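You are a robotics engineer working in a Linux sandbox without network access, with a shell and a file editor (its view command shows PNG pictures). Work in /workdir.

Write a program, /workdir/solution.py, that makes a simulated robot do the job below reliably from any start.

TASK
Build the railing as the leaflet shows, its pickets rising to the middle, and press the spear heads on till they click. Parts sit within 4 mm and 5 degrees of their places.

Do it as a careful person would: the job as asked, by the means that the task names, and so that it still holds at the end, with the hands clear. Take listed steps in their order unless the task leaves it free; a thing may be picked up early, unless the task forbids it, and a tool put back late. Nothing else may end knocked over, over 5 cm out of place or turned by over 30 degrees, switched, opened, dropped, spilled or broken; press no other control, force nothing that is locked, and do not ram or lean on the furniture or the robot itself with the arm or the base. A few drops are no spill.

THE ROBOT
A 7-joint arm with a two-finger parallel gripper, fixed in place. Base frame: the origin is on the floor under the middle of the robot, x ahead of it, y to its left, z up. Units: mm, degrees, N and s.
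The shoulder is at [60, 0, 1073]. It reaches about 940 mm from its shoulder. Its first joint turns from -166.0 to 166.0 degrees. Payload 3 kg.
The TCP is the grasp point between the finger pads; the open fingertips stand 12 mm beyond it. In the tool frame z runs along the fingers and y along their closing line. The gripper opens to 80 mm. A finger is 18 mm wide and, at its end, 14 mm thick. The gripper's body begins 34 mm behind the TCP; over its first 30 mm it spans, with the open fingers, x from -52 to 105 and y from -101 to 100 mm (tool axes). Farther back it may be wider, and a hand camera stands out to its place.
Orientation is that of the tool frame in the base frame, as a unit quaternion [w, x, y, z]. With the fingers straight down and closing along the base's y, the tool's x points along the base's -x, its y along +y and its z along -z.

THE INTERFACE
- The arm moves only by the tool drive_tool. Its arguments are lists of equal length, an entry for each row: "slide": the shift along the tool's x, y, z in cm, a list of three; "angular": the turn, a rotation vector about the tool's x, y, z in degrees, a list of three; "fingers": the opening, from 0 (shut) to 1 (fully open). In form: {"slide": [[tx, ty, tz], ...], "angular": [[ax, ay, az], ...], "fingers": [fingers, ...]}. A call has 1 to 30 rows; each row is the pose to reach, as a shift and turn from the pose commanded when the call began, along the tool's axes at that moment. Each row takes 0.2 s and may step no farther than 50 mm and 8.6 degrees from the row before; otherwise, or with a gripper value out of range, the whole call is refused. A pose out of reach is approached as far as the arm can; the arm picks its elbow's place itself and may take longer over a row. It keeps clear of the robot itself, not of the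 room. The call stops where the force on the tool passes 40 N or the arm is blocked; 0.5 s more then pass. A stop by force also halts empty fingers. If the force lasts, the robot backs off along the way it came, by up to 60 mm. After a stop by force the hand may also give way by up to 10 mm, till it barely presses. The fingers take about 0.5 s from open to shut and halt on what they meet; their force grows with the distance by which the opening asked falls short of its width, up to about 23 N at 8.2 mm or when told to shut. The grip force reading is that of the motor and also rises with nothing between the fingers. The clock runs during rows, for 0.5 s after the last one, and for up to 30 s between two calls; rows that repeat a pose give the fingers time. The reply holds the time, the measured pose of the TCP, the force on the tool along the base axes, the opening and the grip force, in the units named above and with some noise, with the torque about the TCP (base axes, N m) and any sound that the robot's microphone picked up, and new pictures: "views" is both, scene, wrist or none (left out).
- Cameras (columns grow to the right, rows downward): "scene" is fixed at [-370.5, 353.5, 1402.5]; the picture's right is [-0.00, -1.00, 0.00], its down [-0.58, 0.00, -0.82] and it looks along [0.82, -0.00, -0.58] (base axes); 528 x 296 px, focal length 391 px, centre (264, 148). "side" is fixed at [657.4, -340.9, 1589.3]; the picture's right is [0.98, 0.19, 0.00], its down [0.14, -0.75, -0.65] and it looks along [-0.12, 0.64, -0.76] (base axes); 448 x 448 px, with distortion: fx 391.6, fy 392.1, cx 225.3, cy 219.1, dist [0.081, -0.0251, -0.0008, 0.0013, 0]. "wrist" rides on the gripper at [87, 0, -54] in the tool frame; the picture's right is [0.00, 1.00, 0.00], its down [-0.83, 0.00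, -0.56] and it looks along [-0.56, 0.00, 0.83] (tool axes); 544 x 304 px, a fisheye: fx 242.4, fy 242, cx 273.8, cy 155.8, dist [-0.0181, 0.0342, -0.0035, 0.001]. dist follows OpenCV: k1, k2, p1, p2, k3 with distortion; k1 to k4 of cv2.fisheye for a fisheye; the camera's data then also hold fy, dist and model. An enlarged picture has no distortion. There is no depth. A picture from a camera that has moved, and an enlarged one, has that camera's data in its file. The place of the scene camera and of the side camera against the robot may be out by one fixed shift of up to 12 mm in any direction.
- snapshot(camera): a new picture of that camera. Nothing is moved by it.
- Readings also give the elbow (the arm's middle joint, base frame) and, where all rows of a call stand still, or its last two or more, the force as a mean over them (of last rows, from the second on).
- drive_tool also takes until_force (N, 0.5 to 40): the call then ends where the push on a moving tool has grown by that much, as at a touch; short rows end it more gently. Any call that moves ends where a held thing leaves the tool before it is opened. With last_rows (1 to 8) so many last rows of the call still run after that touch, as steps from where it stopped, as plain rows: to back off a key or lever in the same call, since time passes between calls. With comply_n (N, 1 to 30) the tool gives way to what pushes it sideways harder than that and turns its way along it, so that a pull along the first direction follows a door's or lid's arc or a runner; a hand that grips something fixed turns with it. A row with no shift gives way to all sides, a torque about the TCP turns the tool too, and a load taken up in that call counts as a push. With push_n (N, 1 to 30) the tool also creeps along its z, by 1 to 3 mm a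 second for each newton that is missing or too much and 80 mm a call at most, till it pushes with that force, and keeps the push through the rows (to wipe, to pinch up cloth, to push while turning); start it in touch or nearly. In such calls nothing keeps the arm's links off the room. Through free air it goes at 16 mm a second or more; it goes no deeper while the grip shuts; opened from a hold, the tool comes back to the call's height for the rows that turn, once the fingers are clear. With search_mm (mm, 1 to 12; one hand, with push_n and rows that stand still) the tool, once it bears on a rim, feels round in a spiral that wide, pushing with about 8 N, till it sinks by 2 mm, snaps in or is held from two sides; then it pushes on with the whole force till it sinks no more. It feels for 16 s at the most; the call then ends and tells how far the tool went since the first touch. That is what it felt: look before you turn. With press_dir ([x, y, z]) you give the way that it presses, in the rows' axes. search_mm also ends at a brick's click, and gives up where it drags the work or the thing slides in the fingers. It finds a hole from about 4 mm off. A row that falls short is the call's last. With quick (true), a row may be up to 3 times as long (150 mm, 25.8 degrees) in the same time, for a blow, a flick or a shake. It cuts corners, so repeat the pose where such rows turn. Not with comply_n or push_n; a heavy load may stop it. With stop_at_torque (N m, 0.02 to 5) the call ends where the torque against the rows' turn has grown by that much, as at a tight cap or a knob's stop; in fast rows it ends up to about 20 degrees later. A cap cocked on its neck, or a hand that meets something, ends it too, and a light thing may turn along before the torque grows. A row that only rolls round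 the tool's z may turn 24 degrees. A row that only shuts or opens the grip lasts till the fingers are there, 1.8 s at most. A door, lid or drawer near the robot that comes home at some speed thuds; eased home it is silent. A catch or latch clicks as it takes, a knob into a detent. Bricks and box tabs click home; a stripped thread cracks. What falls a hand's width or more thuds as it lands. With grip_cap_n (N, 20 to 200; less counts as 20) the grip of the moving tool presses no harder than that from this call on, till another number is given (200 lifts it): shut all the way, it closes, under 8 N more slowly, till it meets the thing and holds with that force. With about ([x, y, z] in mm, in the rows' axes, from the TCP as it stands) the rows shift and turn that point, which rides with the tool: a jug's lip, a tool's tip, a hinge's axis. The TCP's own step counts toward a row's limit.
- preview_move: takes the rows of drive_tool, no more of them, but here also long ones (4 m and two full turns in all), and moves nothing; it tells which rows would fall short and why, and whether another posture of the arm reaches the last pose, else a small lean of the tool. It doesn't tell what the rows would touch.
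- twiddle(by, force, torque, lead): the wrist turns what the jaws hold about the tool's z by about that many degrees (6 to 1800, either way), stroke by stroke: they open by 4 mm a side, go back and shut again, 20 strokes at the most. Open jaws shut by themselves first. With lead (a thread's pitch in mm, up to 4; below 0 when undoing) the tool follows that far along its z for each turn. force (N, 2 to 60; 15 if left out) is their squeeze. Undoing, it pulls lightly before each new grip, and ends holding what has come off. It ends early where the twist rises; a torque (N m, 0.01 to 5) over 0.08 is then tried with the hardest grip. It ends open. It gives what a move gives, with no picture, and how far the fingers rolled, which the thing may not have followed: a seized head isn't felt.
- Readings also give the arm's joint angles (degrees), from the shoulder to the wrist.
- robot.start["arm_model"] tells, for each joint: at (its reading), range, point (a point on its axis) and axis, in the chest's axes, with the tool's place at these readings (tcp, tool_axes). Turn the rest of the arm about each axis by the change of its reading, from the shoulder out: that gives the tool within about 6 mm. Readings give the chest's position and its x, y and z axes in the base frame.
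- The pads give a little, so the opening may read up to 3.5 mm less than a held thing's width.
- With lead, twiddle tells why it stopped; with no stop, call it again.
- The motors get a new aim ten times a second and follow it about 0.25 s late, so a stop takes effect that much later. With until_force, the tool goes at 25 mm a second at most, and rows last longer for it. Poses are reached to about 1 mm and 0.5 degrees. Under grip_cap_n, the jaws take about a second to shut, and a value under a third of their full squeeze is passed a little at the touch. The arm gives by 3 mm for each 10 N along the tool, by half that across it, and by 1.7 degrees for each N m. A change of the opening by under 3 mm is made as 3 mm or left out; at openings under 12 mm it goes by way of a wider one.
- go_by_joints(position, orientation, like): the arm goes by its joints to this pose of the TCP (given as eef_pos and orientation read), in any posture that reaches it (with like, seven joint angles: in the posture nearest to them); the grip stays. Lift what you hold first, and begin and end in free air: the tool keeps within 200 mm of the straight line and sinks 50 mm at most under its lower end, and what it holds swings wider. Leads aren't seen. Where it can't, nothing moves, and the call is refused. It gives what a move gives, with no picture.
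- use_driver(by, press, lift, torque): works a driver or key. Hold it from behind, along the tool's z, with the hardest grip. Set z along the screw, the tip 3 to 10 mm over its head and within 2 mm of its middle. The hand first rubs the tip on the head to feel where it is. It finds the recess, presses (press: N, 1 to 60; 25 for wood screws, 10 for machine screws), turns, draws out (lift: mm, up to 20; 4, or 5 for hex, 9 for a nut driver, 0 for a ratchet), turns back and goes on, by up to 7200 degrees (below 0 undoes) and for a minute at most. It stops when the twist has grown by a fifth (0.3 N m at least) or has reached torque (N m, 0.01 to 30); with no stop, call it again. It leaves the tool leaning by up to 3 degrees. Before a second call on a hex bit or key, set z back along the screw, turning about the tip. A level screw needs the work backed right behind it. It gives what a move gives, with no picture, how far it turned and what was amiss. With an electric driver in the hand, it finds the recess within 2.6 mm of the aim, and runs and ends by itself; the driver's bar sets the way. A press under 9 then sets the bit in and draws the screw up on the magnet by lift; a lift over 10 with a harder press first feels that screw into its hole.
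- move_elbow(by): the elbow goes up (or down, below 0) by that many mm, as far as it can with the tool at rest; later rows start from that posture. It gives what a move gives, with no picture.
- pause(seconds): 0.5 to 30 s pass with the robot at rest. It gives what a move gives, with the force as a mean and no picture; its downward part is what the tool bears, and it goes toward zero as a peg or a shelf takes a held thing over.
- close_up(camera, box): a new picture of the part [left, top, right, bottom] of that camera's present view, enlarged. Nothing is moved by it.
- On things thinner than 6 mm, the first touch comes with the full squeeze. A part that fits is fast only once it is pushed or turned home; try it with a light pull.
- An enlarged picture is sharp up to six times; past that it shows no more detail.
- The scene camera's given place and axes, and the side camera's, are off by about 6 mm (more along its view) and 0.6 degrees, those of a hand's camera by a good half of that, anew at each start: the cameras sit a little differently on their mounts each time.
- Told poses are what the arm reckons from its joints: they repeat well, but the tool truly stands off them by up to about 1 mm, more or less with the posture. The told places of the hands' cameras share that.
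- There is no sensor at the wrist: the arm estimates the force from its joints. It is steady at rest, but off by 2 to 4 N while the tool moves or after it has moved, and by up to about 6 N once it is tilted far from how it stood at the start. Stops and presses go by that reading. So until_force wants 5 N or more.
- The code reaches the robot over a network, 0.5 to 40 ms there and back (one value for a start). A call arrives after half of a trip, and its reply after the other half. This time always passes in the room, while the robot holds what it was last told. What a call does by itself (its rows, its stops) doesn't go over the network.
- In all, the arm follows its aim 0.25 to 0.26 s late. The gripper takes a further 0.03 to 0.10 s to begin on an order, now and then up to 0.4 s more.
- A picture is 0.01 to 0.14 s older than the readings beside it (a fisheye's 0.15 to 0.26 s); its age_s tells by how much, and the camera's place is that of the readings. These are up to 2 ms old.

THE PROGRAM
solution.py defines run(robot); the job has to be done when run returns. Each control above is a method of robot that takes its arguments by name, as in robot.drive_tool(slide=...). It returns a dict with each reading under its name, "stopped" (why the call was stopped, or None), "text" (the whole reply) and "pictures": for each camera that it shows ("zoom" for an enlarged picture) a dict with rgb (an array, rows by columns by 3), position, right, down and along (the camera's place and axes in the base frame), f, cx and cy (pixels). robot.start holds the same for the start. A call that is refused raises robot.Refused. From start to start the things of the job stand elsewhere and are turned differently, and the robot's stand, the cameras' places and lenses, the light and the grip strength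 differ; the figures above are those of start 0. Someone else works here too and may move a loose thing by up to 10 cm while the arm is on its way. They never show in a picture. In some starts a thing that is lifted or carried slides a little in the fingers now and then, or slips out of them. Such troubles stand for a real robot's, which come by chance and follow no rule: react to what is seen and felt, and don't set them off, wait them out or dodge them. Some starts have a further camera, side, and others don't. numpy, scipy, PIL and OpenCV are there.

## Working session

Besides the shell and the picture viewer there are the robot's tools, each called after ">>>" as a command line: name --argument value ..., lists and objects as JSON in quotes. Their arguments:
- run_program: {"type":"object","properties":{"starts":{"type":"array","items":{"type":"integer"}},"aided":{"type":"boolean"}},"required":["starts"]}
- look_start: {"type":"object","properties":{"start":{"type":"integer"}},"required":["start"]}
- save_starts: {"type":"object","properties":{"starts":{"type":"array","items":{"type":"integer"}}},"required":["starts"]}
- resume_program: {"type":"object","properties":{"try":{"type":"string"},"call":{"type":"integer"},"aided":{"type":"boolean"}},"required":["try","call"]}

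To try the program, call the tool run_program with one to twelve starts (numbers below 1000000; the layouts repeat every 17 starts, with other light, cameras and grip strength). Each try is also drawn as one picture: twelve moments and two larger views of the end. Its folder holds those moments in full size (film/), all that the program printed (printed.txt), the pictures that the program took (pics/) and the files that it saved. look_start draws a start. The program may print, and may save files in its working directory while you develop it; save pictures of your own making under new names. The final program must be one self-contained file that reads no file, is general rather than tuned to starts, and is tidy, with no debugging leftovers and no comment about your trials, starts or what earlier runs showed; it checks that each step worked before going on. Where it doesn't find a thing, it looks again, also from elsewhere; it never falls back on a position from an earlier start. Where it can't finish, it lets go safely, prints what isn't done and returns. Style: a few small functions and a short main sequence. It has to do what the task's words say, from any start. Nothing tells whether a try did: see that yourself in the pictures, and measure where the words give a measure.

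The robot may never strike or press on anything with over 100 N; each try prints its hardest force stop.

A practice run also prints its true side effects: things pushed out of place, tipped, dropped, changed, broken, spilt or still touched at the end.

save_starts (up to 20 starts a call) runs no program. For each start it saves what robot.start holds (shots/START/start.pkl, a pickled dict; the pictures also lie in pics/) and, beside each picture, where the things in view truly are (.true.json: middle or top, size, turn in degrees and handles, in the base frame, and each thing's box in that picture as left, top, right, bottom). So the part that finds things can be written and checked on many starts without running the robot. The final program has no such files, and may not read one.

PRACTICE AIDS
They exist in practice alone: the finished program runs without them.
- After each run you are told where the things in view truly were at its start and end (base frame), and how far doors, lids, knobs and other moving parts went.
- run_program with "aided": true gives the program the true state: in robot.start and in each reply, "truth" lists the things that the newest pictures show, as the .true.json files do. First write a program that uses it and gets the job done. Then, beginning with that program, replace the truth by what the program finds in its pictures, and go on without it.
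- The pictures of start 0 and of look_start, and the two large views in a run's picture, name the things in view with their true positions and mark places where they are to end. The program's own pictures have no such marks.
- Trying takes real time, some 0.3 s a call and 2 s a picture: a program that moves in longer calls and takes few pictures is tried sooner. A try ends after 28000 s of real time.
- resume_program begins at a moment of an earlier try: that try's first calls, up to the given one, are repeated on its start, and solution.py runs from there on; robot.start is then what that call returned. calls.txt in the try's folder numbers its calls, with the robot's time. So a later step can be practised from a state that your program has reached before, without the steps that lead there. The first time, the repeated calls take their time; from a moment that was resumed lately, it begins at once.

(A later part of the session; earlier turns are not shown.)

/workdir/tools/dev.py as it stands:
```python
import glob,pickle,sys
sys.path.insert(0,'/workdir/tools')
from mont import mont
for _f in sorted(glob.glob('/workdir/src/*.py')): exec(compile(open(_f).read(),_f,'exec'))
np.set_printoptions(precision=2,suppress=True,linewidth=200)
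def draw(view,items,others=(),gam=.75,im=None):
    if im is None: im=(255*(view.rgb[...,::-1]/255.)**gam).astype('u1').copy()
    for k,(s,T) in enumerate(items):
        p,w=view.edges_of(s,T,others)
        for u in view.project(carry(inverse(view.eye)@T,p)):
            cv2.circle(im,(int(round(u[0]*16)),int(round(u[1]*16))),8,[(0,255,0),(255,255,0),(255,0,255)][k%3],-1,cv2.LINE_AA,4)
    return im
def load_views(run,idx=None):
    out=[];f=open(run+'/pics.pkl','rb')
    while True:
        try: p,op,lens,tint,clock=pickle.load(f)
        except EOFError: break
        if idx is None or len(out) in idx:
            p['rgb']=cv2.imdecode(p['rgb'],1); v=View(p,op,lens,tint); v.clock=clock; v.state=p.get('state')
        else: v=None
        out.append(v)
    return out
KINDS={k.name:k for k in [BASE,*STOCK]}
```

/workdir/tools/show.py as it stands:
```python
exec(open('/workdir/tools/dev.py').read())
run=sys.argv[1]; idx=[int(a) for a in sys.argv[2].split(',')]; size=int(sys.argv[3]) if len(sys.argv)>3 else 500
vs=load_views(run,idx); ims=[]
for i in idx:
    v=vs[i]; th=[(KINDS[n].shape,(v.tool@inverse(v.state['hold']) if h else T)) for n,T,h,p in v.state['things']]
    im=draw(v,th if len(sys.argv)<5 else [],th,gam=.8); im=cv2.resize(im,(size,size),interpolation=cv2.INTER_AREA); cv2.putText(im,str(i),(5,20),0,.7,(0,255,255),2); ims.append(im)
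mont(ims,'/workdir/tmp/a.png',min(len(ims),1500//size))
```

```bash
cd /workdir && grep -n "mv 78[0-9] \|mv 79[0-9] " runs/041_start152/log.txt | head -3; n=$(grep -n "mv 78[0-9] " runs/041_start152/log.txt | head -1 | cut -d: -f1); sed -n "$((n-60)),$((n+40))p" runs/041_start152/log.txt | cut -c1-250
```

```text
924:   mv 782 1548.1 [632.5   1.8 966.3] err [-0.76 -0.35  0.28  0.1   0.35  0.09] F [-0.4, 1.4, -1.5] gap 16.5 26.0 q [ -19   17    5  121   67   68 -133] 
929:   mv 785 1550.5 [632.    1.5 959.2] err [ 0.4   0.25 -0.01  0.18 -0.03 -0.02] F [-0.7, 0.9, -1.0] gap 16.5 25.3 q [ -19   18    5  121   68   68 -134] 
930:   mv 786 1552.5 [632.1   1.6 944.6] err [ 0.86  0.17  0.39  0.18 -0.03 -0.02] F [1.5, 1.1, 0.8] gap 16.5 26.1 q [ -19   20    5  121   68   67 -136] 
   pic 142 f 425.2
  held spear head 0.95 [-0.01  0.01  0.03  0.01  0.03  0.01] 
  base 0.0 [ 0.  0.  0.  0. -0. -0.]
  lower spear head low 0.0 rise 19
   mv 734 1470.0 [660.2 133.8 959.4] err [ 0.04 -0.49  0.17  0.04 -0.28 -0.03] F [0.6, 0.8, -0.1] gap 16.5 26.4 q [  42   19  -20  134 -138   64  -13] 
   mv 735 1472.1 [660.2 133.7 946.3] err [ 0.94 -0.4   0.2   0.04 -0.28 -0.03] F [0.9, 0.8, 2.0] gap 16.5 26.2 q [  42   21  -20  134 -138   65  -12] 
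   mv 736 1474.6 [661.4 133.7 933.9] err [ 7.54 -0.69  1.34 -0.05  0.28  0.12] F [1.3, 0.5, 20.2] gap 16.5 25.8 q [  42   24  -19  133 -138   66  -10]  heard: snap
   mv 737 1476.8 [661.3 133.7 934.1] err [ 7.74 -0.66  1.24 -0.04  0.36  0.13] F [1.8, 0.7, 0.4] gap 28.4 0.1 q [  42   23  -19  133 -138   66  -10]  mean force: [1.8, 0.68, 0.7]
   mv 738 1478.1 [659.7 133.3 999.6] err [ 0.24  0.11 -0.19 -0.04 -0.27 -0.11] F [1.8, 1.9, -2.4] gap 28.4 0.1 q [  42   13  -21  135 -138   61  -18] 
   mv 739 1479.6 [659.7 133.6 999.6] err [ 0.24 -0.18 -0.26 -0.04 -0.27 -0.11] F [1.9, 2.2, -2.7] gap 80.0 0.0 q [  42   13  -21  135 -138   61  -18]  mean force: [1.95, 2.15, -2.62]
   pic 143 f 994.2
  base 0.27 [-0.19  0.04 -0.    0.    0.   -0.01]
  sits spear head 0.95 [-0.35 -0.93  0.21 -0.38 -0.49 -0.09] share 0.98 across 0.97 
transfer spear head grip 10 0.19 0.51 tops 65 65 goal [  0.   0. 203.]
   mv 742 1485.3 [ 658.   133.2 1060.3] err [-0.02  0.55 -0.56 -0.04 -0.07 -0.03] F [1.9, 3.1, -0.6] gap 80.0 0.2 q [  42    4  -21  136 -137   57  -25] 
   mv 743 1489.2 [ 569.3 -197.2 1029.4] err [-0.05 -0.33  0.05 -0.1   0.05  0.13] F [-1.0, 0.3, 1.0] gap 80.0 0.2 q [  0   3 -22 122   2  56  64] 
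   mv 744 1490.6 [ 569.5 -197.7  819.6] err [-0.55 -0.16 -0.16 -0.02 -0.19  0.22] F [-0.9, 1.5, 1.4] gap 80.0 0.0 q [-14  25  -7 127   8  29  60] 
   pic 144 f 812.4
  locate spear head 0.97 [-0.07 -0.25 -1.91 -0.02 -0.    0.  ] TRUE [113.3  23.7   0.3] tilt 89
   mv 747 1493.5 [ 570.9 -199.   819.2] err [-0.1   0.25  0.1  -0.01 -0.19 -0.09] F [-1.3, 0.8, 0.9] gap 28.7 0.1 q [-14  25  -7 127   8  29  59]  mean force: [-1.19, 0.77, 0.92]
   mv 748 1496.7 [ 571.  -198.3  755. ] err [ 0.59  0.39 -0.17 -0.01 -0.19 -0.09] F [-1.2, -0.8, 1.2] gap 28.7 0.1 q [-15  34  -5 125  10  22  58] 
   mv 749 1498.0 [ 571.  -198.3  754.8] err [ 0.59  0.39  0.03 -0.01 -0.19 -0.09] F [-1.2, -0.9, 1.2] gap 16.5 25.5 q [-15  34  -5 125  10  22  58]  mean force: [-1.17, -0.86, 1.14]
   mv 750 1499.1 [ 571. -198.  775.] err [ 0.89  0.41 -0.17  0.22  0.06 -0.09] F [-0.7, 1.4, -2.1] gap 16.5 26.1 q [-14  31  -6 125  10  25  58] 
   mv 751 1500.2 [ 570.8 -198.3  819.2] err [ 0.6   0.19  0.11  0.22  0.06 -0.09] F [-1.3, -0.4, -0.8] gap 16.5 25.7 q [-13  25  -8 127   8  29  59] 
   mv 752 1502.2 [ 570.5 -197.8  950.7] err [ 0.21 -0.41 -0.16  0.1  -0.04  0.06] F [-0.9, -0.2, 0.5] gap 16.5 25.7 q [-11   9 -10 126   4  46  62] 
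   mv 753 1508.1 [ 643.6   71.6 1080.1] err [ 0.13  0.32 -0.33 -0.19 -0.21 -0.06] F [3.0, -0.3, -1.1] gap 16.8 25.9 q [  25   -3  -11  141 -144   54  -23] 
   mv 754 1509.2 [ 643.4   72.1 1019.5] err [-0.47 -0.11 -0.64  0.06  0.02  0.05] F [0.5, 1.2, -0.3] gap 16.8 25.7 q [  37    6  -23  142 -146   60  -16] 
   pic 145 f 425.2
  held spear head 0.94 [-0.06  0.11  0.17 -0.   -0.06  0.06] 
  base 0.0 [ 0.  0.  0.  0. -0. -0.]
   mv 757 1511.8 [643.9  70.6 985.5] err [ 0.03  0.68  0.44  0.07  0.08 -0.01] F [0.5, 1.9, 0.9] gap 16.8 26.1 q [  37   11  -22  141 -147   63  -12] 
   pic 146 f 425.2
  held spear head 0.95 [ 0.01 -0.02 -0.01 -0.   -0.01  0.05] 
  base 0.0 [ 0.  0.  0.  0. -0. -0.]
  lower spear head low 0.0 rise 19
   mv 760 1514.1 [643.6  72.5 979.7] err [ 0.13 -0.98 -0.17 -0.09  0.09 -0.06] F [0.9, 0.6, -0.1] gap 16.8 25.8 q [  37   12  -22  141 -146   64  -11] 
   mv 761 1516.2 [643.9  72.2 966.4] err [ 0.83 -0.76  0.19  0.07  0.09 -0.06] F [1.6, -0.2, 2.8] gap 16.8 26.0 q [  37   14  -21  141 -146   65  -10] 
   mv 762 1518.8 [645.1  71.7 954.1] err [ 7.53 -0.58  1.47 -0.1   0.81  0.03] F [0.1, 0.4, 20.0] gap 16.8 26.0 q [  37   17  -21  140 -146   67   -8]  heard: snap
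   mv 763 1520.9 [644.9  71.7 954.3] err [ 7.73 -0.53  1.28 -0.02  0.8   0.11] F [0.6, 1.3, 0.7] gap 27.8 0.1 q [  37   16  -21  140 -146   67   -8]  mean force: [0.5, 1.35, 0.87]
   mv 764 1522.2 [ 643.1   72.1 1019.7] err [ 0.13 -0.47 -0.56 -0.02  0.04 -0.31] F [1.9, -0.1, -0.6] gap 27.8 0.0 q [  36    6  -22  142 -146   60  -16] 
   mv 765 1523.8 [ 643.5   72.1 1019.7] err [ 0.13 -0.57 -0.17 -0.1   0.03 -0.23] F [1.4, 0.8, 0.4] gap 80.0 0.0 q [  36    6  -22  142 -146   60  -16]  mean force: [1.6, 0.69, 0.2]
   pic 147 f 994.2
  base 0.0 [ 0.  0.  0.  0. -0. -0.]
  sits spear head 0.96 [-0.17 -0.89  0.08 -0.62 -0.28  0.04] share 0.98 across 0.64 
transfer spear head grip 5 0.34 0.65 tops 65 65 goal [-64.   0. 183.]
   mv 768 1527.5 [ 642.5   71.7 1150.6] err [-0.08 -0.06  0.08 -0.02 -0.09 -0.2 ] F [1.1, 0.6, -1.8] gap 80.0 0.0 q [  34  -11  -21  138 -141   48  -34] 
   mv 769 1530.1 [ 448.7 -220.8  822.8] err [ 0.35  0.52  0.09 -0.07  0.02  0.12] F [-0.4, 0.6, 0.9] gap 80.0 0.2 q [-23  14  -2 143 -58  34 -42] 
   pic 148 f 946.1
  locate spear head 0.98 [-0.09 -1.43 -1.77 -0.04  0.    0.  ] TRUE [ 0.6 -0.9  0.5] tilt 89
   mv 772 1532.9 [ 450.9 -223.2  823.1] err [ 0.16 -0.46 -0.14  0.13 -0.27  0.11] F [-1.1, 0.8, 1.1] gap 28.4 0.1 q [-23  15  -2 143 -58  34 -43]  mean force: [-0.96, 0.84, 1.32]
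   mv 773 1536.0 [ 450.8 -223.   757.4] err [-0.3  -0.29  0.36  0.13 -0.27  0.11] F [-1.1, 0.0, 1.9] gap 28.4 0.2 q [-21  26  -5 138 -66  29 -33] 
   mv 774 1537.4 [ 450.8 -223.   757.5] err [-0.25 -0.29  0.28  0.13 -0.27  0.11] F [-1.2, 0.0, 1.7] gap 16.5 26.1 q [-21  26  -5 138 -66  29 -33]  mean force: [-1.23, 0.0, 1.82]
   mv 775 1538.5 [ 450.7 -222.8  777.6] err [-0.33 -0.13  0.11  0.13 -0.27  0.11] F [0.9, -1.4, 1.0] gap 16.5 26.1 q [-22  22  -4 140 -64  30 -36] 
   mv 776 1539.8 [ 450.1 -222.9  823.1] err [ 0.15  0.4  -0.15  0.06 -0.35 -0.  ] F [-0.1, -0.2, -1.5] gap 16.5 26.6 q [-23  15  -2 143 -58  34 -43] 
   mv 777 1542.3 [ 502.9 -157.4  889.6] err [-0.2   0.19  0.25  0.13  0.12 -0.11] F [-0.3, 0.0, -1.3] gap 16.5 25.9 q [-21  11   1 131   3  53 -84] 
   mv 778 1544.5 [ 631.4    0.4 1059.5] err [ 0.35 -0.23  0.42  0.04 -0.15  0.12] F [-1.4, 1.5, -1.8] gap 16.5 26.0 q [ -20    8    4  119   64   73 -124] 
   mv 779 1545.4 [631.   -0.2 999.9] err [ 0.34  0.01 -0.37  0.12 -0.08  0.08] F [0.1, 0.6, -1.4] gap 16.5 25.9 q [ -20   13    4  121   66   70 -130] 
   pic 149 f 309.5
  held spear head 0.78 [-0.15  0.04  0.21  0.01 -0.43 -0.02] TRUE [ 0.7 -0.1  1.7] tilt 1
  base 0.98 [ 2.39 -0.8   0.69 -0.   -0.01 -0.02]
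   mv 782 1548.1 [632.5   1.8 966.3] err [-0.76 -0.35  0.28  0.1   0.35  0.09] F [-0.4, 1.4, -1.5] gap 16.5 26.0 q [ -19   17    5  121   67   68 -133] 
   pic 150 f 400.1
  held spear head 0.85 [-0.03  0.02 -0.   -0.   -0.04  0.  ] TRUE [ 0.8 -0.6  1.4] tilt 1
  base 0.0 [ 0.  0.  0. -0.  0.  0.]
  lower spear head low 0.0 rise 19
   mv 785 1550.5 [632.    1.5 959.2] err [ 0.4   0.25 -0.01  0.18 -0.03 -0.02] F [-0.7, 0.9, -1.0] gap 16.5 25.3 q [ -19   18    5  121   68   68 -134] 
   mv 786 1552.5 [632.1   1.6 944.6] err [ 0.86  0.17  0.39  0.18 -0.03 -0.02] F [1.5, 1.1, 0.8] gap 16.5 26.1 q [ -19   20    5  121   68   67 -136] 
   mv 787 1555.0 [633.1   0.9 934.2] err [-6.4  -0.97 -4.23  0.42 -0.51 -0.32] F [-2.0, 2.0, 17.0] gap 16.5 25.7 q [ -20   21    5  120   69   67 -138] 
   mv 788 1556.1 [632.    1.4 965.6] err [ 0.1   0.22 -0.29  0.06 -0.06 -0.05] F [-0.4, 1.8, -3.3] gap 16.5 26.5 q [ -20   17    5  121   68   68 -134] 
   pic 151 f 400.1
  held spear head 0.84 [-0.03 -0.02  0.12 -0.01 -0.34  0.02] TRUE [0.8 0.4 1.4] tilt 0
  base 0.0 [ 0.  0.  0. -0.  0.  0.]
  lower spear head low 0.0 rise 19
   mv 791 1558.5 [632.1   1.6 959.2] err [ 0.38 -0.07  0.61  0.19  0.31 -0.04] F [0.2, 2.0, -2.0] gap 16.5 26.1 q [ -20   18    5  121   68   68 -134] 
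   mv 792 1560.4 [632.1   1.7 945.1] err [ 0.42 -0.04  0.75  0.19  0.31 -0.04] F [-0.4, 1.9, 0.7] gap 16.5 26.1 q [ -20   20    5  121   68   67 -136] 
   mv 793 1563.0 [633.4   0.4 934.4] err [-6.36 -1.62 -4.13  0.42 -0.18 -0.34] F [-1.4, 2.1, 19.9] gap 16.5 26.3 q [ -20   21    5  120   69   67 -138] 
   mv 794 1564.1 [632.    1.5 965.5] err [ 0.18  0.01  0.36 -0.27  0.18 -0.15] F [0.4, 1.0, -2.9] gap 16.5 25.8 q [ -20   17    5  121   67   68 -134] 
   pic 152 f 400.1
  held spear head 0.84 [-0.03  0.   -0.01 -0.01  0.1   0.02] TRUE [0.8 0.3 1.3] tilt 0
  base 0.0 [ 0.  0.  0. -0.  0.  0.]
  lower spear head low 0.0 rise 19
   mv 797 1566.4 [634.7   1.3 959.9] err [-0.19 -0.26 -0.06  0.09  0.04  0.1 ] F [0.1, 2.0, -0.4] gap 16.5 26.1 q [ -20   18    5  120   68   68 -134] 
   mv 798 1568.2 [634.9   1.5 954.4] err [-7.72 -0.4  -4.02  0.09  0.04  0.1 ] F [-0.1, 1.6, 0.8] gap 16.5 25.7 q [ -20   19    5  120   68   68 -135] stopped in row 6: the force on the tool changed by as much as was asked; the commanded pose now lie
   mv 799 1568.9 [631.4   0.6 965.7] err [ 0.42  0.34 -0.73  0.23  0.03  0.02] F [0.0, 2.8, -2.0] gap 16.5 25.9 q [ -20   17    5  121   68   68 -134] 
   pic 153 f 400.1
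  held spear head 0.84 [ 0.02 -0.    0.05 -0.01 -0.21  0.01] TRUE [ 1.  -0.6  1.8] tilt 0
  base 0.0 [ 0.  0.  0. -0.  0.  0.]
  lower spear head low 0.0 rise 19
   mv 802 1571.5 [629.9   1.9 959.7] err [-0.47 -0.13  0.21 -0.07 -0.12 -0.44] F [-0.8, 1.8, -0.3] gap 16.5 26.4 q [ -20   18    5  121   68   68 -135] 
   mv 803 1573.4 [629.6   2.  945.4] err [-0.22  0.19  0.38 -0.11 -0.21 -0.32] F [-1.1, -0.9, -0.2] gap 16.5 25.9 q [ -20   19    5  121   68   68 -136] 
   mv 804 1575.9 [632.7   1.  934.1] err [-6.54 -0.63 -4.09 -0.04 -0.5  -0.63] F [-1.3, 1.7, 20.6] gap 16.5 26.1 q [ -20   21    5  120   69   67 -138] 
   mv 805 1577.0 [632.2   1.9 965.3] err [-0.09  0.07  0.36 -0.11 -0.21 -0.32] F [-0.1, 1.2, -2.8] gap 16.5 25.9 q [ -20   18    5  121   68   69 -134] 
   pic 154 f 400.1
  held spear head 0.81 [ 0.06 -0.   -0.17 -0.01  0.51  0.02] TRUE [ 0.8 -0.3  2.1] tilt 0
  base 0.0 [ 0.  0.  0. -0.  0.  0.]
  lower spear head low 0.0 rise 19
   mv 808 1579.4 [633.    3.1 959.8] err [-0.15  0.26 -0.39  0.12  0.23  0.13] F [0.7, 1.1, 0.0] gap 16.5 26.5 q [ -20   18    5  121   68   67 -134] 
   mv 809 1581.3 [633.2   3.2 945.2] err [0.3  0.09 0.03 0.15 0.27 0.19] F [-0.6, -0.5, -0.6] gap 16.5 26.3 q [ -20   20    5  121   68   66 -135] 
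   mv 810 1583.8 [632.8   0.6 934.3] err [-6.63 -0.83 -4.16  0.24 -0.14 -0.21] F [-0.7, 2.4, 18.1] gap 16.5 25.7 q [ -20   21    5  120   69   66 -137] 
   mv 811 1585.0 [631.4   1.5 965.4] err [-0.03  0.74  0.21  0.12  0.23  0.13] F [0.0, 1.8, -3.2] gap 16.5 25.7 q [ -20   17    5  121   67   68 -133] 
   pic 155 f 402.1
```

```bash
cd /workdir && rm -f tmp/a.png && python tools/show.py runs/041_start152 149,150,151,157,185,186 2>&1 | tail -3; ls runs/041_start152 | head -20
```

```text
calls.txt
film
film.png
log.txt
pics
pics.pkl
printed.txt
solution.py
things.pkl
```

View /workdir/tmp/a.png

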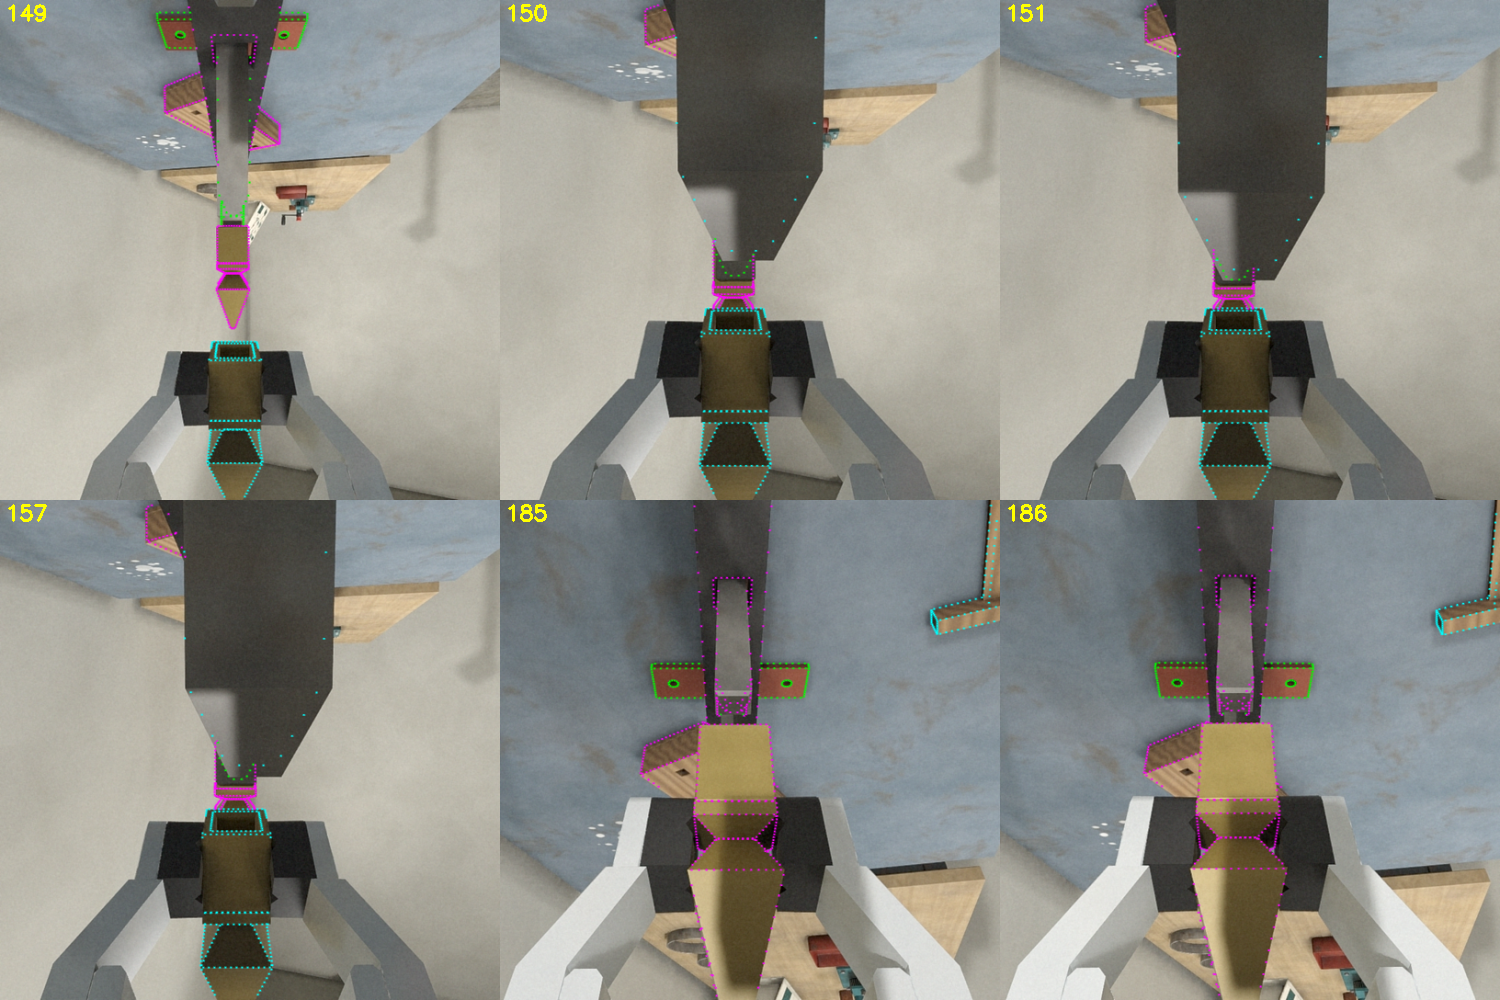

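```bash
cd /workdir && grep -n -E "medium picket|tips" runs/041_start152/log.txt | cut -c1-220; cat src/20_parts.py
```

```text
87:transfer medium picket grip 0 0.13 0.08 tops 75 71 goal [64.  0. 12.]
90:  locate medium picket 0.97 [-0.66 -0.07  0.01 -0.04  0.    0.3 ] TRUE [0.3 0.2 0.6] tilt 0
98:INJECT medium picket carry [730.66 220.18 953.33] from [756.2  294.54 745.58]
100:TROUBLE a medium picket was dropped for a test
123:  sits medium picket 0.04 [-0.59 -0.24 -0.54 -0.01  0.12  0.14] share 0.06 across 0.65 
124:  sits medium picket 0.08 [-2.23 -0.56 -0.25  0.2   1.21  0.4 ] share 0.13 across 0.95 TRUE [-48.8 -21.3  97.1] tilt 93
126:find medium picket 1 [0.6  0.64]
127:askew medium picket [0.6  0.64 0.86 0.79 0.79 0.86 0.36 0.42]
128:  found medium picket 0.86 False [714.44 153.75 751.21] 93.08 TRUE [-0.6  0.7  1.2] tilt 93
136:  found close medium picket [0.74 0.66 0.48 0.42 0.71 0.65 0.67 0.73] [714.97 152.84 750.86] 93.38 TRUE [-0.  -0.2  0.9] tilt 93
137:  tips [np.float64(0.7308864817899816), np.float64(0.6155627910907452)]
138:transfer medium picket grip 0 0.18 0.08 tops 75 71 goal [64.  0. 12.]
141:  locate medium picket 0.96 [-0.92 -0.5   0.01 -0.04 -0.    0.37] TRUE [0.6 0.5 0.5] tilt 0
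150:  held medium picket 0.91 [0.02 0.05 0.58 0.02 0.23 0.  ] TRUE [ 1. -0.  1.] tilt 0
154:  held medium picket 0.95 [-0.    0.04 -0.   -0.   -0.02  0.  ] TRUE [0.9 0.1 0.5] tilt 0
156:  lower medium picket low 0.0 rise 26
165:  sits medium picket 0.97 [-0.44  0.32  0.29  0.03 -0.1   0.16] share 0.97 across 0.52 TRUE [1.  0.4 0.8] tilt 0
222:DRAG medium picket tilt 15.02 1.74 [ 50.  -86.6   0. ] [714.97 152.84 750.86] TRUE [-0.  -0.2  0.9] tilt 93
226:  locate medium picket 0.88 [ 0.05  0.25 -0.32  0.06  0.01  0.  ] TRUE [0.2 0.1 0.8] tilt 93
241:  found close medium picket [0.01 0.01 0.62 0.66 0.44 0.39 0.   0.  ] [734.23 115.72 750.4 ] 87.54 TRUE [2.2 7.7 1.4] tilt 92
242:  tips [np.float64(0.7474601452167218), np.float64(0.5529212480709876)]
243:TURN FREE medium picket 172 2.97 [-105.4    -4.15   43.8    -0.97   44.9     1.93]
248:  locate medium picket 0.89 [-0.36  0.04 -1.18 -0.    0.03 -0.01] TRUE [2.3 6.5 1.4] tilt 92
255:transfer medium picket grip 10 2.06 7.59 tops 75 65 halt [478.38 597.2  745.52]
258:  locate medium picket 0.87 [ 1.85  0.07 -0.35  0.03 -1.25 -0.05] TRUE [-2.8  6.2  1.4] tilt 92
268:  held medium picket 0.81 [ 0.1   0.05 -0.3  -0.04  0.13  0.06] TRUE [ 0.4 -8.2  1.5] tilt 90
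271:  held medium picket 0.77 [ 0.02  0.    0.31 -0.02  0.12  0.04] TRUE [ 1.  -8.7  1.5] tilt 90
272:  lower medium picket low 0.0 rise 0.0
278:transfer medium picket grip 14 1.59 2.24 tops 75 131.5 goal [-64.   0.  12.]
281:  locate medium picket 0.85 [-0.03  0.08 -0.1  -0.03  0.    0.  ] TRUE [ 0.5 -8.7  0.5] tilt 90
291:  held medium picket 0.8 [ 0.14  0.02  0.5  -0.    0.08  0.18] TRUE [ 1.2 -0.2  9.7] tilt 179
295:  held medium picket 0.84 [-0.23  0.    0.3   0.    0.04  0.06] TRUE [ 1.3 -0.8  9.6] tilt 180
297:  lower medium picket low 0.0 rise 26
306:  sits medium picket 0.6 [ 0.33  0.46  0.33  0.44 -0.45  0.02] share 0.92 across 0.55 TRUE [ 2.  -0.4  1.1] tilt 179
314:  sits medium picket 0.79 [-0.27  0.55  0.22  0.1   0.3  -0.54] share 0.95 across 0.5 TRUE [1.8 2.3 1.2] tilt 0
316:  sits medium picket 0.78 [-0.53  0.65  0.64  0.8   0.31  0.26] share 0.96 across 0.87 TRUE [1.3 1.7 1.7] tilt 179
# ---------------------------------------------------------------- the parts

PITCH, SEAT, BEAM = 64, 12, 38        # bottom rail: holes apart, their floor, its top
HOLES = [PITCH * k for k in range(-2, 3)]
SLOTS = [42 * k for k in range(-2, 3)]        # of the picket stand
UPRIGHT, LYING, FLIPPED = np.eye(4), spin("y", 90), spin("x", 180)
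QUARTERS = [spin("z", a) for a in (0, 90, 180, 270)]
EIGHTHS = [turn @ way for way in (UPRIGHT, FLIPPED) for turn in QUARTERS]


class Kind:
    """A sort of thing: how it looks, which turns leave it the same, and how it rests on the table.

    The first of its rests is the usual one. Its halts, in which it may be put down on the way, are the
    stops at each quarter turn.
    """

    def __init__(self, name, shape, colour, rests, turns=QUARTERS[::2], stops=()):
        self.name, self.shape, self.colour, self.turns = name, shape, colour, np.array(turns)
        self.rests, self.halts = rests, []
        for T in [turn @ stop for stop in stops for turn in QUARTERS]:
            if not any(np.allclose(T @ turn, other) for turn in turns for other in self.halts):
                self.halts.append(T)


def picket(name, size):
    shape = Shape([stack(square, (10, 0), (10, size - 7), (4, size))])
    return Kind(name, shape, "iron", [shift(z=5) @ LYING], QUARTERS, [shift(z=5) @ LYING, UPRIGHT])


def holes(width, z, facing=1):
    return [(square(width, z, x), facing) for x in HOLES]


def flange(side):
    return np.vstack([box(-150, 150, 7.2 * side, 12 * side, 4.7, 8.2),
                      box(-148.5, 148.5, 8.7 * side, 10.5 * side, 9.7, 9.7)])


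BASE = Kind("bottom rail", Shape(
    [box(-160, 160, -13, 13, 6, BEAM), box(120, 160, -70, 70, 0, 6), box(-160, -120, -70, 70, 0, 6)],
    holes(14.3, BEAM) + [(circle(9, 6, x, y, 12), 1) for x in (-140, 140) for y in (-52, 52)]), "red", [UPRIGHT])
PICKETS = SHORT, MEDIUM, LONG = picket("short picket", 170), picket("medium picket", 190), picket("long picket", 210)
COLLAR_RESTS = [shift(z=25), shift(z=15) @ LYING]
COLLAR = Kind("collar", Shape(
    [stack(circle, (24.2, 25 * s), (24.2, 20 * s), (19.5, 14 * s)) for s in (1, -1)]
    + [stack(circle, (19.5, -14), (27.5, -8), (30, -3.5), (30, 3.5), (27.5, 8), (19.5, 14))],
    [(square(13.2, 25 * s), s) for s in (1, -1)], 1.5),
    "brass", COLLAR_RESTS, EIGHTHS, [*COLLAR_RESTS, COLLAR_RESTS[1] @ spin("z", 45)])
CHANNEL = Kind("channel rail", Shape(
    [box(-150, 150, -12, 12, 0, 4.7), flange(1), flange(-1)], holes(14.2, 4.7) + holes(12, 0, -1)),
    "red", [shift(z=14), UPRIGHT], stops=[UPRIGHT])
RING_RESTS = [shift(z=33.5) @ spin("x", 90), shift(z=25.5) @ spin("x", 90), shift(z=6)]
RING = Kind("ring", Shape(
    [stack(circle, (51, -5.9), (51, 5.9))], [(circle(45, 5.9 * s), s) for s in (1, -1)], 1.5, bore=45),
    "iron", RING_RESTS, [spin("z", a) @ way for way in (UPRIGHT, FLIPPED) for a in range(0, 360, 5)], RING_RESTS[1:])
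FLAT = Kind("flat rail", Shape([box(-150, 150, -12, 12, -2.5, 2.5)], holes(13.7, 2.5) + holes(13.7, -2.5, -1)),
            "iron", [shift(z=16.5), shift(z=2.5)], EIGHTHS[::2], [shift(z=2.5)])
SPEAR_RESTS = [shift(z=8.4) @ spin("y", 89), UPRIGHT]
SPEAR = Kind("spear head", Shape(
    [stack(square, (16.7, 0), (16.7, 20)), stack(square, (17.1, 20), (17.1, 23), (8, 26)),
     stack(square, (8, 26), (18, 34), (2.4, 58))], [(square(13, 0), -1)], 1.0),
    "brass", SPEAR_RESTS, QUARTERS, SPEAR_RESTS)

LEAFLET = Kind("leaflet", Shape([np.array([(x, y, z) for x in (-211, 211) for y, z in ((0, 0), (150, 263), (198, 0))])],
                                step=6.0), "paper", [UPRIGHT], [UPRIGHT])
STAND = Kind("picket stand", Shape([box(-105, 105, -40, 40, 0, 35)], step=3.0), "wood", [UPRIGHT])
CRADLES = Kind("ring stand", Shape(
    [box(-72, 72, -45, 45, 0, 8)] + [box(x - 23, x + 23, y + 6.7 * s, y + 10.7 * s, 8, 14)
                                     for x in (-42, 42) for y in (-28, 28) for s in (1, -1)]), "wood", [UPRIGHT])
TRESTLE = Kind("trestle", Shape(
    [box(x - 7.5, x + 7.5, -47, 47, 0, 14) for x in (-90, 90)] + [box(-90, 90, -8, 8, 0, 10)]), "wood", [UPRIGHT])
POINTED = (SPEAR, *PICKETS)        # these look different from their two ends
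```

```bash
cd /workdir && cat src/30_vision.py
```

```text
# ---------------------------------------------------------------- fitting shapes to pictures

# For each shade of a colour: log(R/G), log(B/G) and log(G) against the table top's own, and how widely each scatters
COLOURS = {"table": [((0.0, 0.0, -0.1), (0.045, 0.045, 0.4))],
           "red": [((0.66, -0.29, -0.55), (0.11, 0.07, 0.45))],
           "brass": [((0.22, -0.58, 0.15), (0.045, 0.11, 0.5))],
           "wood": [((0.32, -0.41, 0.0), (0.045, 0.06, 0.35))],
           "paper": [((0.15, -0.2, 0.75), (0.07, 0.09, 0.25))],
           "iron": [((0.15, -0.14, -0.65), (0.06, 0.07, 0.4)), ((0.07, -0.06, -1.2), (0.07, 0.07, 0.2)),
                    ((0.115, -0.115, 0.15), (0.025, 0.025, 0.35))]}


def tints(rgb):
    r, g, b = np.log(cv2.GaussianBlur(rgb.astype(np.float32), (0, 0), 1.0) + 4).transpose(2, 0, 1)
    return np.dstack([r - g, b - g, g])


class View:
    """An undistorted picture from the wrist camera, with the tool's pose and opening at the time."""

    def __init__(self, picture, opening, lens=LENS, table_tint=None):
        axes = Rotation.from_matrix(np.array([picture[k] for k in ("right", "down", "along")]).T)
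        self.tool = pose(axes.as_matrix(), picture["position"]) @ inverse(LENS)
        self.eye, self.opening, self.table_tint = self.tool @ lens, opening, table_tint
        self.f, self.centre = picture["f"], np.array([picture["cx"], picture["cy"]]) - 0.5
        self.rgb, self.hand = picture["rgb"], [(fingers(round(opening)), self.tool), (PALM, self.tool)]
        self.size = np.array(self.rgb.shape[1::-1])
        self.lab = cv2.cvtColor(self.rgb.astype(np.float32) / 255, cv2.COLOR_RGB2Lab) * np.float32([1, 1.5, 1.5])

    @cached_property
    def colours(self):
        """For each colour, how likely each pixel is to be of it."""
        tint = tints(self.rgb) - self.table_tint
        odds = [sum(np.exp(-0.5 * np.sum(((tint - mean) / spread) ** 2, 2)) for mean, spread in np.float32(shades))
                for shades in COLOURS.values()]
        total = sum(odds) + 0.003
        return {name: np.float16(odd / total) for name, odd in zip(COLOURS, odds)}

    def detail(self):
        """The fine pattern of light and dark, outside the hand."""
        fine, coarse = (cv2.GaussianBlur(self.lab[..., 0], (0, 0), blur) for blur in (1.5, 5))
        return np.tanh((fine - coarse) / 1.5) * self.outside([])

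    def project(self, points):
        """Pixels of points given in the camera's axes."""
        return points[..., :2] / np.maximum(points[..., 2:], 1) * self.f + self.centre

    def pixels(self, T, points):
        return self.project(carry(inverse(self.eye) @ T, points))

    def holds(self, pixels, margin=4):
        return np.all((pixels > margin) & (pixels < self.size - margin), -1)

    def sample(self, image, pixels):
        column, row = np.moveaxis(np.clip(pixels.round(), 0, self.size - 1).astype(int), -1, 0)
        return np.float32(image[row, column])

    def open_to(self, T, points, others):
        """Which of the points are in the picture and behind nothing."""
        shown = self.holds(self.pixels(T, points))
        shown[shown] = unhidden(self.eye[:3, 3], carry(T, points[shown]), [*others, *self.hand])
        return shown

    def edges_of(self, shape, T, others=()):
        """The points on the shape's edges that this view shows, and the edges' directions there."""
        ray = carry(inverse(T), self.eye[:3, 3]) - shape.points
        ray /= length(ray)[:, None]
        one, other = np.sum(ray * shape.one, 1), np.sum(ray * shape.other, 1)
        shown = np.where(shape.sharp, np.maximum(one, other) > 0.02, one * other < 0)
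        shown &= (abs(np.sum(ray * shape.ways, 1)) < 0.97) & self.holds(self.pixels(T, shape.points))
        shown &= shown.cumsum() % (1 + shown.sum() // 400) == 0
        shown[shown] = self.open_to(T, shape.points[shown], [(shape, T), *others])
        return shape.points[shown], shape.ways[shown]

    def lines(self, C, points, ways):
        """Pixels and unit normals of edge points; C takes the points to the camera's axes."""
        pixels = self.project(carry(C, points))
        along = self.project(carry(C, points + 0.1 * ways)) - pixels
        return pixels, along[:, ::-1] * (1, -1) / length(along)[:, None]

    def nearest_edge(self, pixels, normals, reach):
        """How far along each normal the likeliest edge lies, and how clear it is (0 to 1)."""
        step = max(0.5, reach / 6)
        across = np.arange(-16, 17) * step
        along = np.array([-2, 0, 2])[:, None, None] * (normals[:, ::-1] * (1, -1))[:, None, None]
        grid = np.float32(pixels[:, None, None] + across[:, None] * normals[:, None, None] + along)
        grid = grid.reshape(len(pixels), -1, 2)
        colours = cv2.remap(self.lab, grid, None, cv2.INTER_LINEAR, borderMode=cv2.BORDER_REPLICATE)
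        colours = sum(np.split(colours, 3, axis=1)) / 3
        colours = cv2.GaussianBlur(colours, (7, 1), max(0.8, 0.9 / step))
        strength = length(np.gradient(colours, axis=1)) / min(step, 1)
        clear = strength / (strength + 1.0)
        peak = (strength >= np.roll(strength, 1, 1)) & (strength > np.roll(strength, -1, 1))
        best = (peak * clear ** 2 * np.exp(-0.5 * (across / reach) ** 2))[:, 1:-1].argmax(1) + 1
        a, b, c = (strength[np.arange(len(best)), best + k] for k in (-1, 0, 1))
        offset = across[best] + step * np.clip(0.5 * (a - c) / np.minimum(a - 2 * b + c, -1e-6), -1, 1)
        return offset, b ** 2 / (b ** 2 + 0.8 ** 2)

    @cached_property
    def grain(self):
        """Per pixel, the cosine and sine of twice the direction across the edge there."""
        gy, gx = np.gradient(cv2.GaussianBlur(self.lab, (0, 0), 1.2), axis=(0, 1))
        xx, yy, xy = (gx * gx).sum(2), (gy * gy).sum(2), (gx * gy).sum(2)
        return np.float16(cv2.GaussianBlur(np.dstack([xx - yy, 2 * xy]) / (xx + yy + 0.7)[..., None], (0, 0), 2.0))

    def match(self, T, points, ways, shifts):
        """For each shift of T, how many of the points lie on an edge that runs their way."""
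        C = inverse(self.eye) @ T
        nx, ny = self.lines(C, points, ways)[1].T
        pixels = self.project(carry(C, points) + (shifts @ self.eye[:3, :3])[:, None])
        return np.sum(self.sample(self.grain, pixels) * np.c_[nx * nx - ny * ny, 2 * nx * ny], (1, 2))

    def outside(self, things):
        """A mask of the pixels that show none of the things, nor the hand."""
        mask = np.ones(self.rgb.shape[:2], np.float32)
        for shape, T in [*things, *self.hand]:
            for solid in shape.solids:
                corners = carry(inverse(self.eye) @ T, solid)
                if corners[:, 2].min() > 10:
                    cv2.fillConvexPoly(mask, cv2.convexHull(self.project(corners).round().astype(np.int32)), 0)
        return cv2.erode(mask, np.ones((5, 5)))

    def weighted(self, colour, mask):
        return np.dstack([self.colours[colour] * mask, mask])

    def flattened(self, image, origin, cell, size):
        """The image as it lies on a level square of cells, the first of them at origin."""
        C = inverse(self.eye) @ shift(*origin)
        lens = np.array([[self.f, 0, self.centre[0]], [0, self.f, self.centre[1]], [0, 0, 1]])
        warp = lens @ (C[:3, [0, 1, 3]] * (cell, cell, 1))
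        return cv2.warpPerspective(image, warp, (size, size), flags=cv2.INTER_LINEAR | cv2.WARP_INVERSE_MAP)


def unhidden(eye, points, things):
    """Which of the points can be seen from the eye past the things (shape, pose)."""
    shown = np.ones(len(points), bool)
    if not len(points):
        return shown
    middle = points.mean(0)
    sight, spread = middle - eye, length(points - middle).max()
    centres = np.array([T[:3, :3] @ shape.middle + T[:3, 3] for shape, T in things]).reshape(-1, 3) - eye
    along = np.clip(centres @ sight / (sight @ sight), 0, 1)
    for (shape, T), aside in zip(things, length(centres - along[:, None] * sight)):
        if aside > shape.radius + spread:
            continue
        origin, ends = (eye - T[:3, 3]) @ T[:3, :3], (points - T[:3, 3]) @ T[:3, :3]
        near = shown & np.all((np.minimum(ends, origin) < shape.high) & (np.maximum(ends, origin) > shape.low), 1)
        if near.any():
            shown[near] = ~shape.hides(origin, ends[near])
    return shown


def settle(pairs, cameras, spread, reaches):
    """Finds the numbers x that lay edge points on the pictures' edges.

    pairs holds (view, points, ways); cameras(x) gives, for each pair, the pose of its points in the
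    camera; spread is how far each number is likely to be from 0. Returns x and the share of the
    points that then lie on an edge.
    """
    x, spread = np.zeros(len(spread)), np.asarray(spread, float)
    for reach in reaches:
        here = cameras(x)
        moved = [cameras(x + 0.01 * e) for e in np.eye(len(x))]
        slopes, misses, clears, reach_px = [], [], [], []
        for i, (view, points, ways) in enumerate(pairs):
            pixels, normals = view.lines(here[i], points, ways)
            reach_px.append(np.full(len(points), max(1.0, reach * view.f / carry(here[i], points)[:, 2].mean())))
            miss, clear = view.nearest_edge(pixels, normals, reach_px[-1][0])
            slopes.append(np.array([np.sum((view.project(carry(m[i], points)) - pixels) * normals, 1) / 0.01
                                    for m in moved]).T)
            misses.append(miss)
            clears.append(clear)
        slope, miss, clear, reach_px = map(np.concatenate, (slopes, misses, clears, reach_px))
        change = np.zeros(len(x))
        for _ in range(5):
            rest = (miss - slope @ change) / reach_px
            weight = clear / (1 + 2 * rest ** 2) ** 2 / (2 * reach_px) ** 2
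            change = np.linalg.solve(slope.T @ (slope * weight[:, None]) + np.diag(spread ** -2),
                                     slope.T @ (weight * miss) - x / spread ** 2)
        x += change
    return x, np.mean(clear * (abs(rest) < 1))


def shown_edges(views, shape, T, others):
    pairs = [(view, *view.edges_of(shape, T, others)) for view in views]
    return [pair for pair in pairs if len(pair[1]) > 8]


def fit(views, kind, T, frame, spread, others, reach=1.5):
    """The pose near T whose edges fit the views, and how well they and its colour do (0 to 1).

    spread is how far T may be off, as a nudge in the axes of frame.
    """
    support, own = 0.0, inverse(frame) @ T
    for reaches in (np.geomspace(reach, 1, 2 + int(reach)), (0.7, 0.5, 0.4, 0.4)):
        pairs = shown_edges(views, kind.shape, frame @ own, others)
        if not pairs:
            return T, 0.0
        eyes = [inverse(view.eye) @ frame for view, _, _ in pairs]
        x, support = settle(pairs, lambda x: eyes @ (nudge(x) @ own), spread, reaches)
        own = nudge(x) @ own
    return frame @ own, support * min(1.0, 2 * colour_share(views, kind, frame @ own, others))


def colour_share(views, kind, T, others, backdrop=()):
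    """How much of a thing at T has its colour in the views, save where it lies before things of the backdrop."""
    core, shares = kind.shape.core[:200], []
    shades = [kind.colour] + ["paper"] * (kind.colour == "brass")        # brass may glare
    for view in views:
        pixels = view.pixels(T, core[view.open_to(T, core, others)])
        if backdrop:
            pixels = pixels[view.sample(view.outside(backdrop), pixels) > 0]
        shares += list(sum(view.sample(view.colours[shade], pixels) for shade in shades))
    return (sum(shares) + 1) / (len(shares) + 3)


def search(views, kind, T, frame, span, others, least=0, trust=0.07):
    """Like fit, for a thing that may be off by as much as span; a pose far from T has to fit better by trust."""
    radii = length(carry(inverse(frame) @ T, kind.shape.corners)[:, CROSSWISE]).max(0)
    strides = np.clip(kind.shape.step, 2, 3) * np.r_[1, 1, 1, np.degrees(1.5 / radii)]
    steps = [np.arange(-n, n + 1) * stride for n, stride in zip(span // strides, strides)]
    shifts = np.array(list(itertools.product(*steps[:3]))) @ frame[:3, :3].T
    found = []
    for turn in itertools.product(*steps[3:]):
        U = frame @ nudge((0, 0, 0, *turn)) @ inverse(frame) @ T
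        pairs = shown_edges(views, kind.shape, U, others)
        score = sum((view.match(U, points, ways, shifts) for view, points, ways in pairs), np.zeros(len(shifts)))
        found.append((score.max() / (20 + sum(len(pair[1]) for pair in pairs)), shift(*shifts[score.argmax()]) @ U))
    starts = [T] + [U for _, U in sorted(found, key=lambda entry: -entry[0])[:2]]
    kept, *moved = (fit(views, kind, U, frame, np.clip(span, least, 3), others) for U in starts)
    best = max(moved, key=lambda entry: entry[1])
    T, support = best if best[1] > kept[1] + trust else kept
    if kind is COLLAR:
        return fit(views, kind, turned_by_hole(views, T, others), frame, np.clip(span, least, 3), others)
    return T, support


def turned_by_hole(views, T, others):
    """A collar's pose, turned about its axis till its square hole lies where the views show it."""
    shape = COLLAR.shape
    hole = length(shape.points[:, :2]) < 9.5
    points, ways = shape.points[hole], shape.ways[hole]

    def score(U):
        shown = [(view, view.open_to(U, points, [(shape, U), *others])) for view in views]
        return sum(view.match(U, points[mask], ways[mask], np.zeros((1, 3)))[0] for view, mask in shown)

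    return max((T @ spin("z", yaw) for yaw in sorted(np.arange(-45, 45, 1.5), key=abs)), key=score)


def shifted_by_rims(view, T, others):
    """The channel rail's pose, shifted across till its colour ends at both its rims."""
    rims = np.array([(x, y, 8.2) for x in range(-150, 151, 3) for y in (-12, 12)])
    rims, red = rims[view.open_to(T, rims, others)], view.colours["red"]

    def score(U):
        return sum(np.sign(inward) * view.sample(red, view.pixels(U, rims * (1, 1 - inward / 12, 1))).sum()
                   for inward in (-1.2, -0.8, -0.4, 0.4, 0.8, 1.2))

    return max((T @ shift(y=y) for y in sorted(np.arange(-35, 36) / 10, key=abs)), key=score)


def level(T, kind):
    """The level frame at the middle of a thing, headed along its length or, if that is upright, its x axis."""
    along = T[:3, np.argmax(kind.shape.high - kind.shape.low)]
    return shift(*carry(T, kind.shape.middle)) @ spin("z", heading(along if abs(along[2]) < 0.7 else T[:3, 0]))


def colour_map(views, pictures, origin, cell, size):
    """The views' common word on a level square; pictures hold (value x weight, weight) for each."""
    total = sum(view.flattened(picture, origin, cell, size) for view, picture in zip(views, pictures))
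    return total[..., 0] / (total[..., 1] + 0.3)


def spot(views, masks, kind, rest, centre, radius):
    """Scores and poses in which a thing resting so, within radius of centre, would fill a patch of its colour."""
    shape, cell = kind.shape, 2 * max(kind.shape.step, 2)
    rest = shift(*-carry(rest, shape.middle)[:2]) @ rest
    low, high, first, arc = (-np.inf, -np.inf, 1), (np.inf, np.inf, 51), 0, 360 if kind in POINTED else 180
    if kind is LEAFLET:        # it faces the robot, and is known by its front edge
        high, first, arc = (np.inf, -50, 15), heading(centre) - 160, 140
    core, halo = (carry(rest, points) for points in (shape.core, shape.halo))
    core, halo = (points[np.all((points > low) & (points < high), 1)][:100] for points in (core, halo))
    probes, weights = np.vstack([core, halo]), [1 / len(core)] * len(core) + [-0.8 / len(halo)] * len(halo)
    size, pad = int(2 * radius / cell), int(length(probes[:, :2]).max() / cell) + 2
    corner = centre - (radius, radius, 0)
    pictures = [view.weighted(kind.colour, mask) for view, mask in zip(views, masks)]
    layers = {k: colour_map(views, pictures, corner + np.array([-pad, -pad, k]) * cell, cell, size + 2 * pad)
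              for k in set(np.round(probes[:, 2] / cell))}
    best, yaws = np.zeros((size, size), np.float32), np.zeros((size, size))
    for yaw in first + np.arange(0, arc, np.degrees(1.5 / pad)):
        score = np.zeros_like(best)
        for (i, j, k), weight in zip(np.round(carry(spin("z", yaw), probes) / cell).astype(int), weights):
            score = cv2.scaleAdd(layers[k][pad + j:pad + j + size, pad + i:pad + i + size], weight, score)
        yaws[score > best] = yaw
        best = np.maximum(best, score)
    peaks = np.argwhere((best > 0.2) & (best == cv2.dilate(best, np.ones((7, 7)))))
    return [(best[j, i], shift(*(corner + (i * cell, j * cell, 0))) @ spin("z", yaws[j, i]) @ rest) for j, i in peaks]


def betters(places, scores):
    """For each of the places, how many in the same square of the table have a higher score."""
    squares = places[:, :2] // 80 @ (1, 1000)
    order, counts = np.lexsort((-scores, squares)), np.zeros(len(scores))
    counts[order] = np.arange(len(order)) - np.searchsorted(squares[order], squares[order])
    return counts


def tumble(views, masks, kind, centre, radius):
    """Poses in any attitude, best first, in which a thing within radius of centre would fill a space of its colour."""
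    shape, rng, cell, corner = kind.shape, np.random.default_rng(0), 3.5, centre - (radius, radius, 0)
    pictures = [view.weighted(kind.colour, mask) for view, mask in zip(views, masks)]
    size = int(2 * radius / cell)
    space = np.array([np.float16(colour_map(views, pictures, corner + (0, 0, cell * k), cell, size) ** 2)
                      for k in range(72)]).T
    space[:, :, [0, -1]] = 0
    probes = np.float32(np.vstack([shape.core[:50], shape.halo[:50]]) - shape.middle)

    def scores(turns, places):
        turned = probes @ np.float32(turns.as_matrix()).transpose(0, 2, 1)
        cells = (turned + np.float32(places[:, None] - corner)) / cell
        filled = space[tuple(np.clip(cells + 0.5, 0, np.array(space.shape) - 1).astype(np.int16).T)]
        sunk = np.maximum(-cells[:, :50, 2].min(1), 0)
        return filled[:50].mean(0, float) - 0.8 * filled[50:].mean(0, float) - sunk / 4

    seeds = np.argwhere(space >= 0.3 * space.max())
    seeds = seeds[betters(cell * seeds, space[tuple(seeds.T)]) < 500]
    turns = Rotation.from_quat(rng.normal(size=(12000, 4)))
    places = corner + cell * rng.choice(seeds, len(turns)) - turns.apply(rng.choice(probes[:50], len(turns)))
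    best, radii = scores(turns, places), length(shape.core.std(0)[CROSSWISE])
    for stride in np.geomspace(10, 1, 120):
        keep = np.argsort(betters(places, best) / 1500 - best)[:max(300, int(len(best) * 0.96))]
        turns, places, best = turns[keep], places[keep], best[keep]
        reach = stride * rng.uniform(size=(len(best), 1))
        new_turns = turns * Rotation.from_rotvec(rng.normal(size=places.shape) * reach / radii)
        new_places = places + rng.normal(size=places.shape) * reach
        new = scores(new_turns, new_places)
        better = new > best
        turns[better], places[better], best[better] = new_turns[better], new_places[better], new[better]
    order = np.argsort(betters(places, best) / 100 - best)
    return [pose(turns[i].as_matrix(), places[i]) @ shift(*-shape.middle) for i in order]
```

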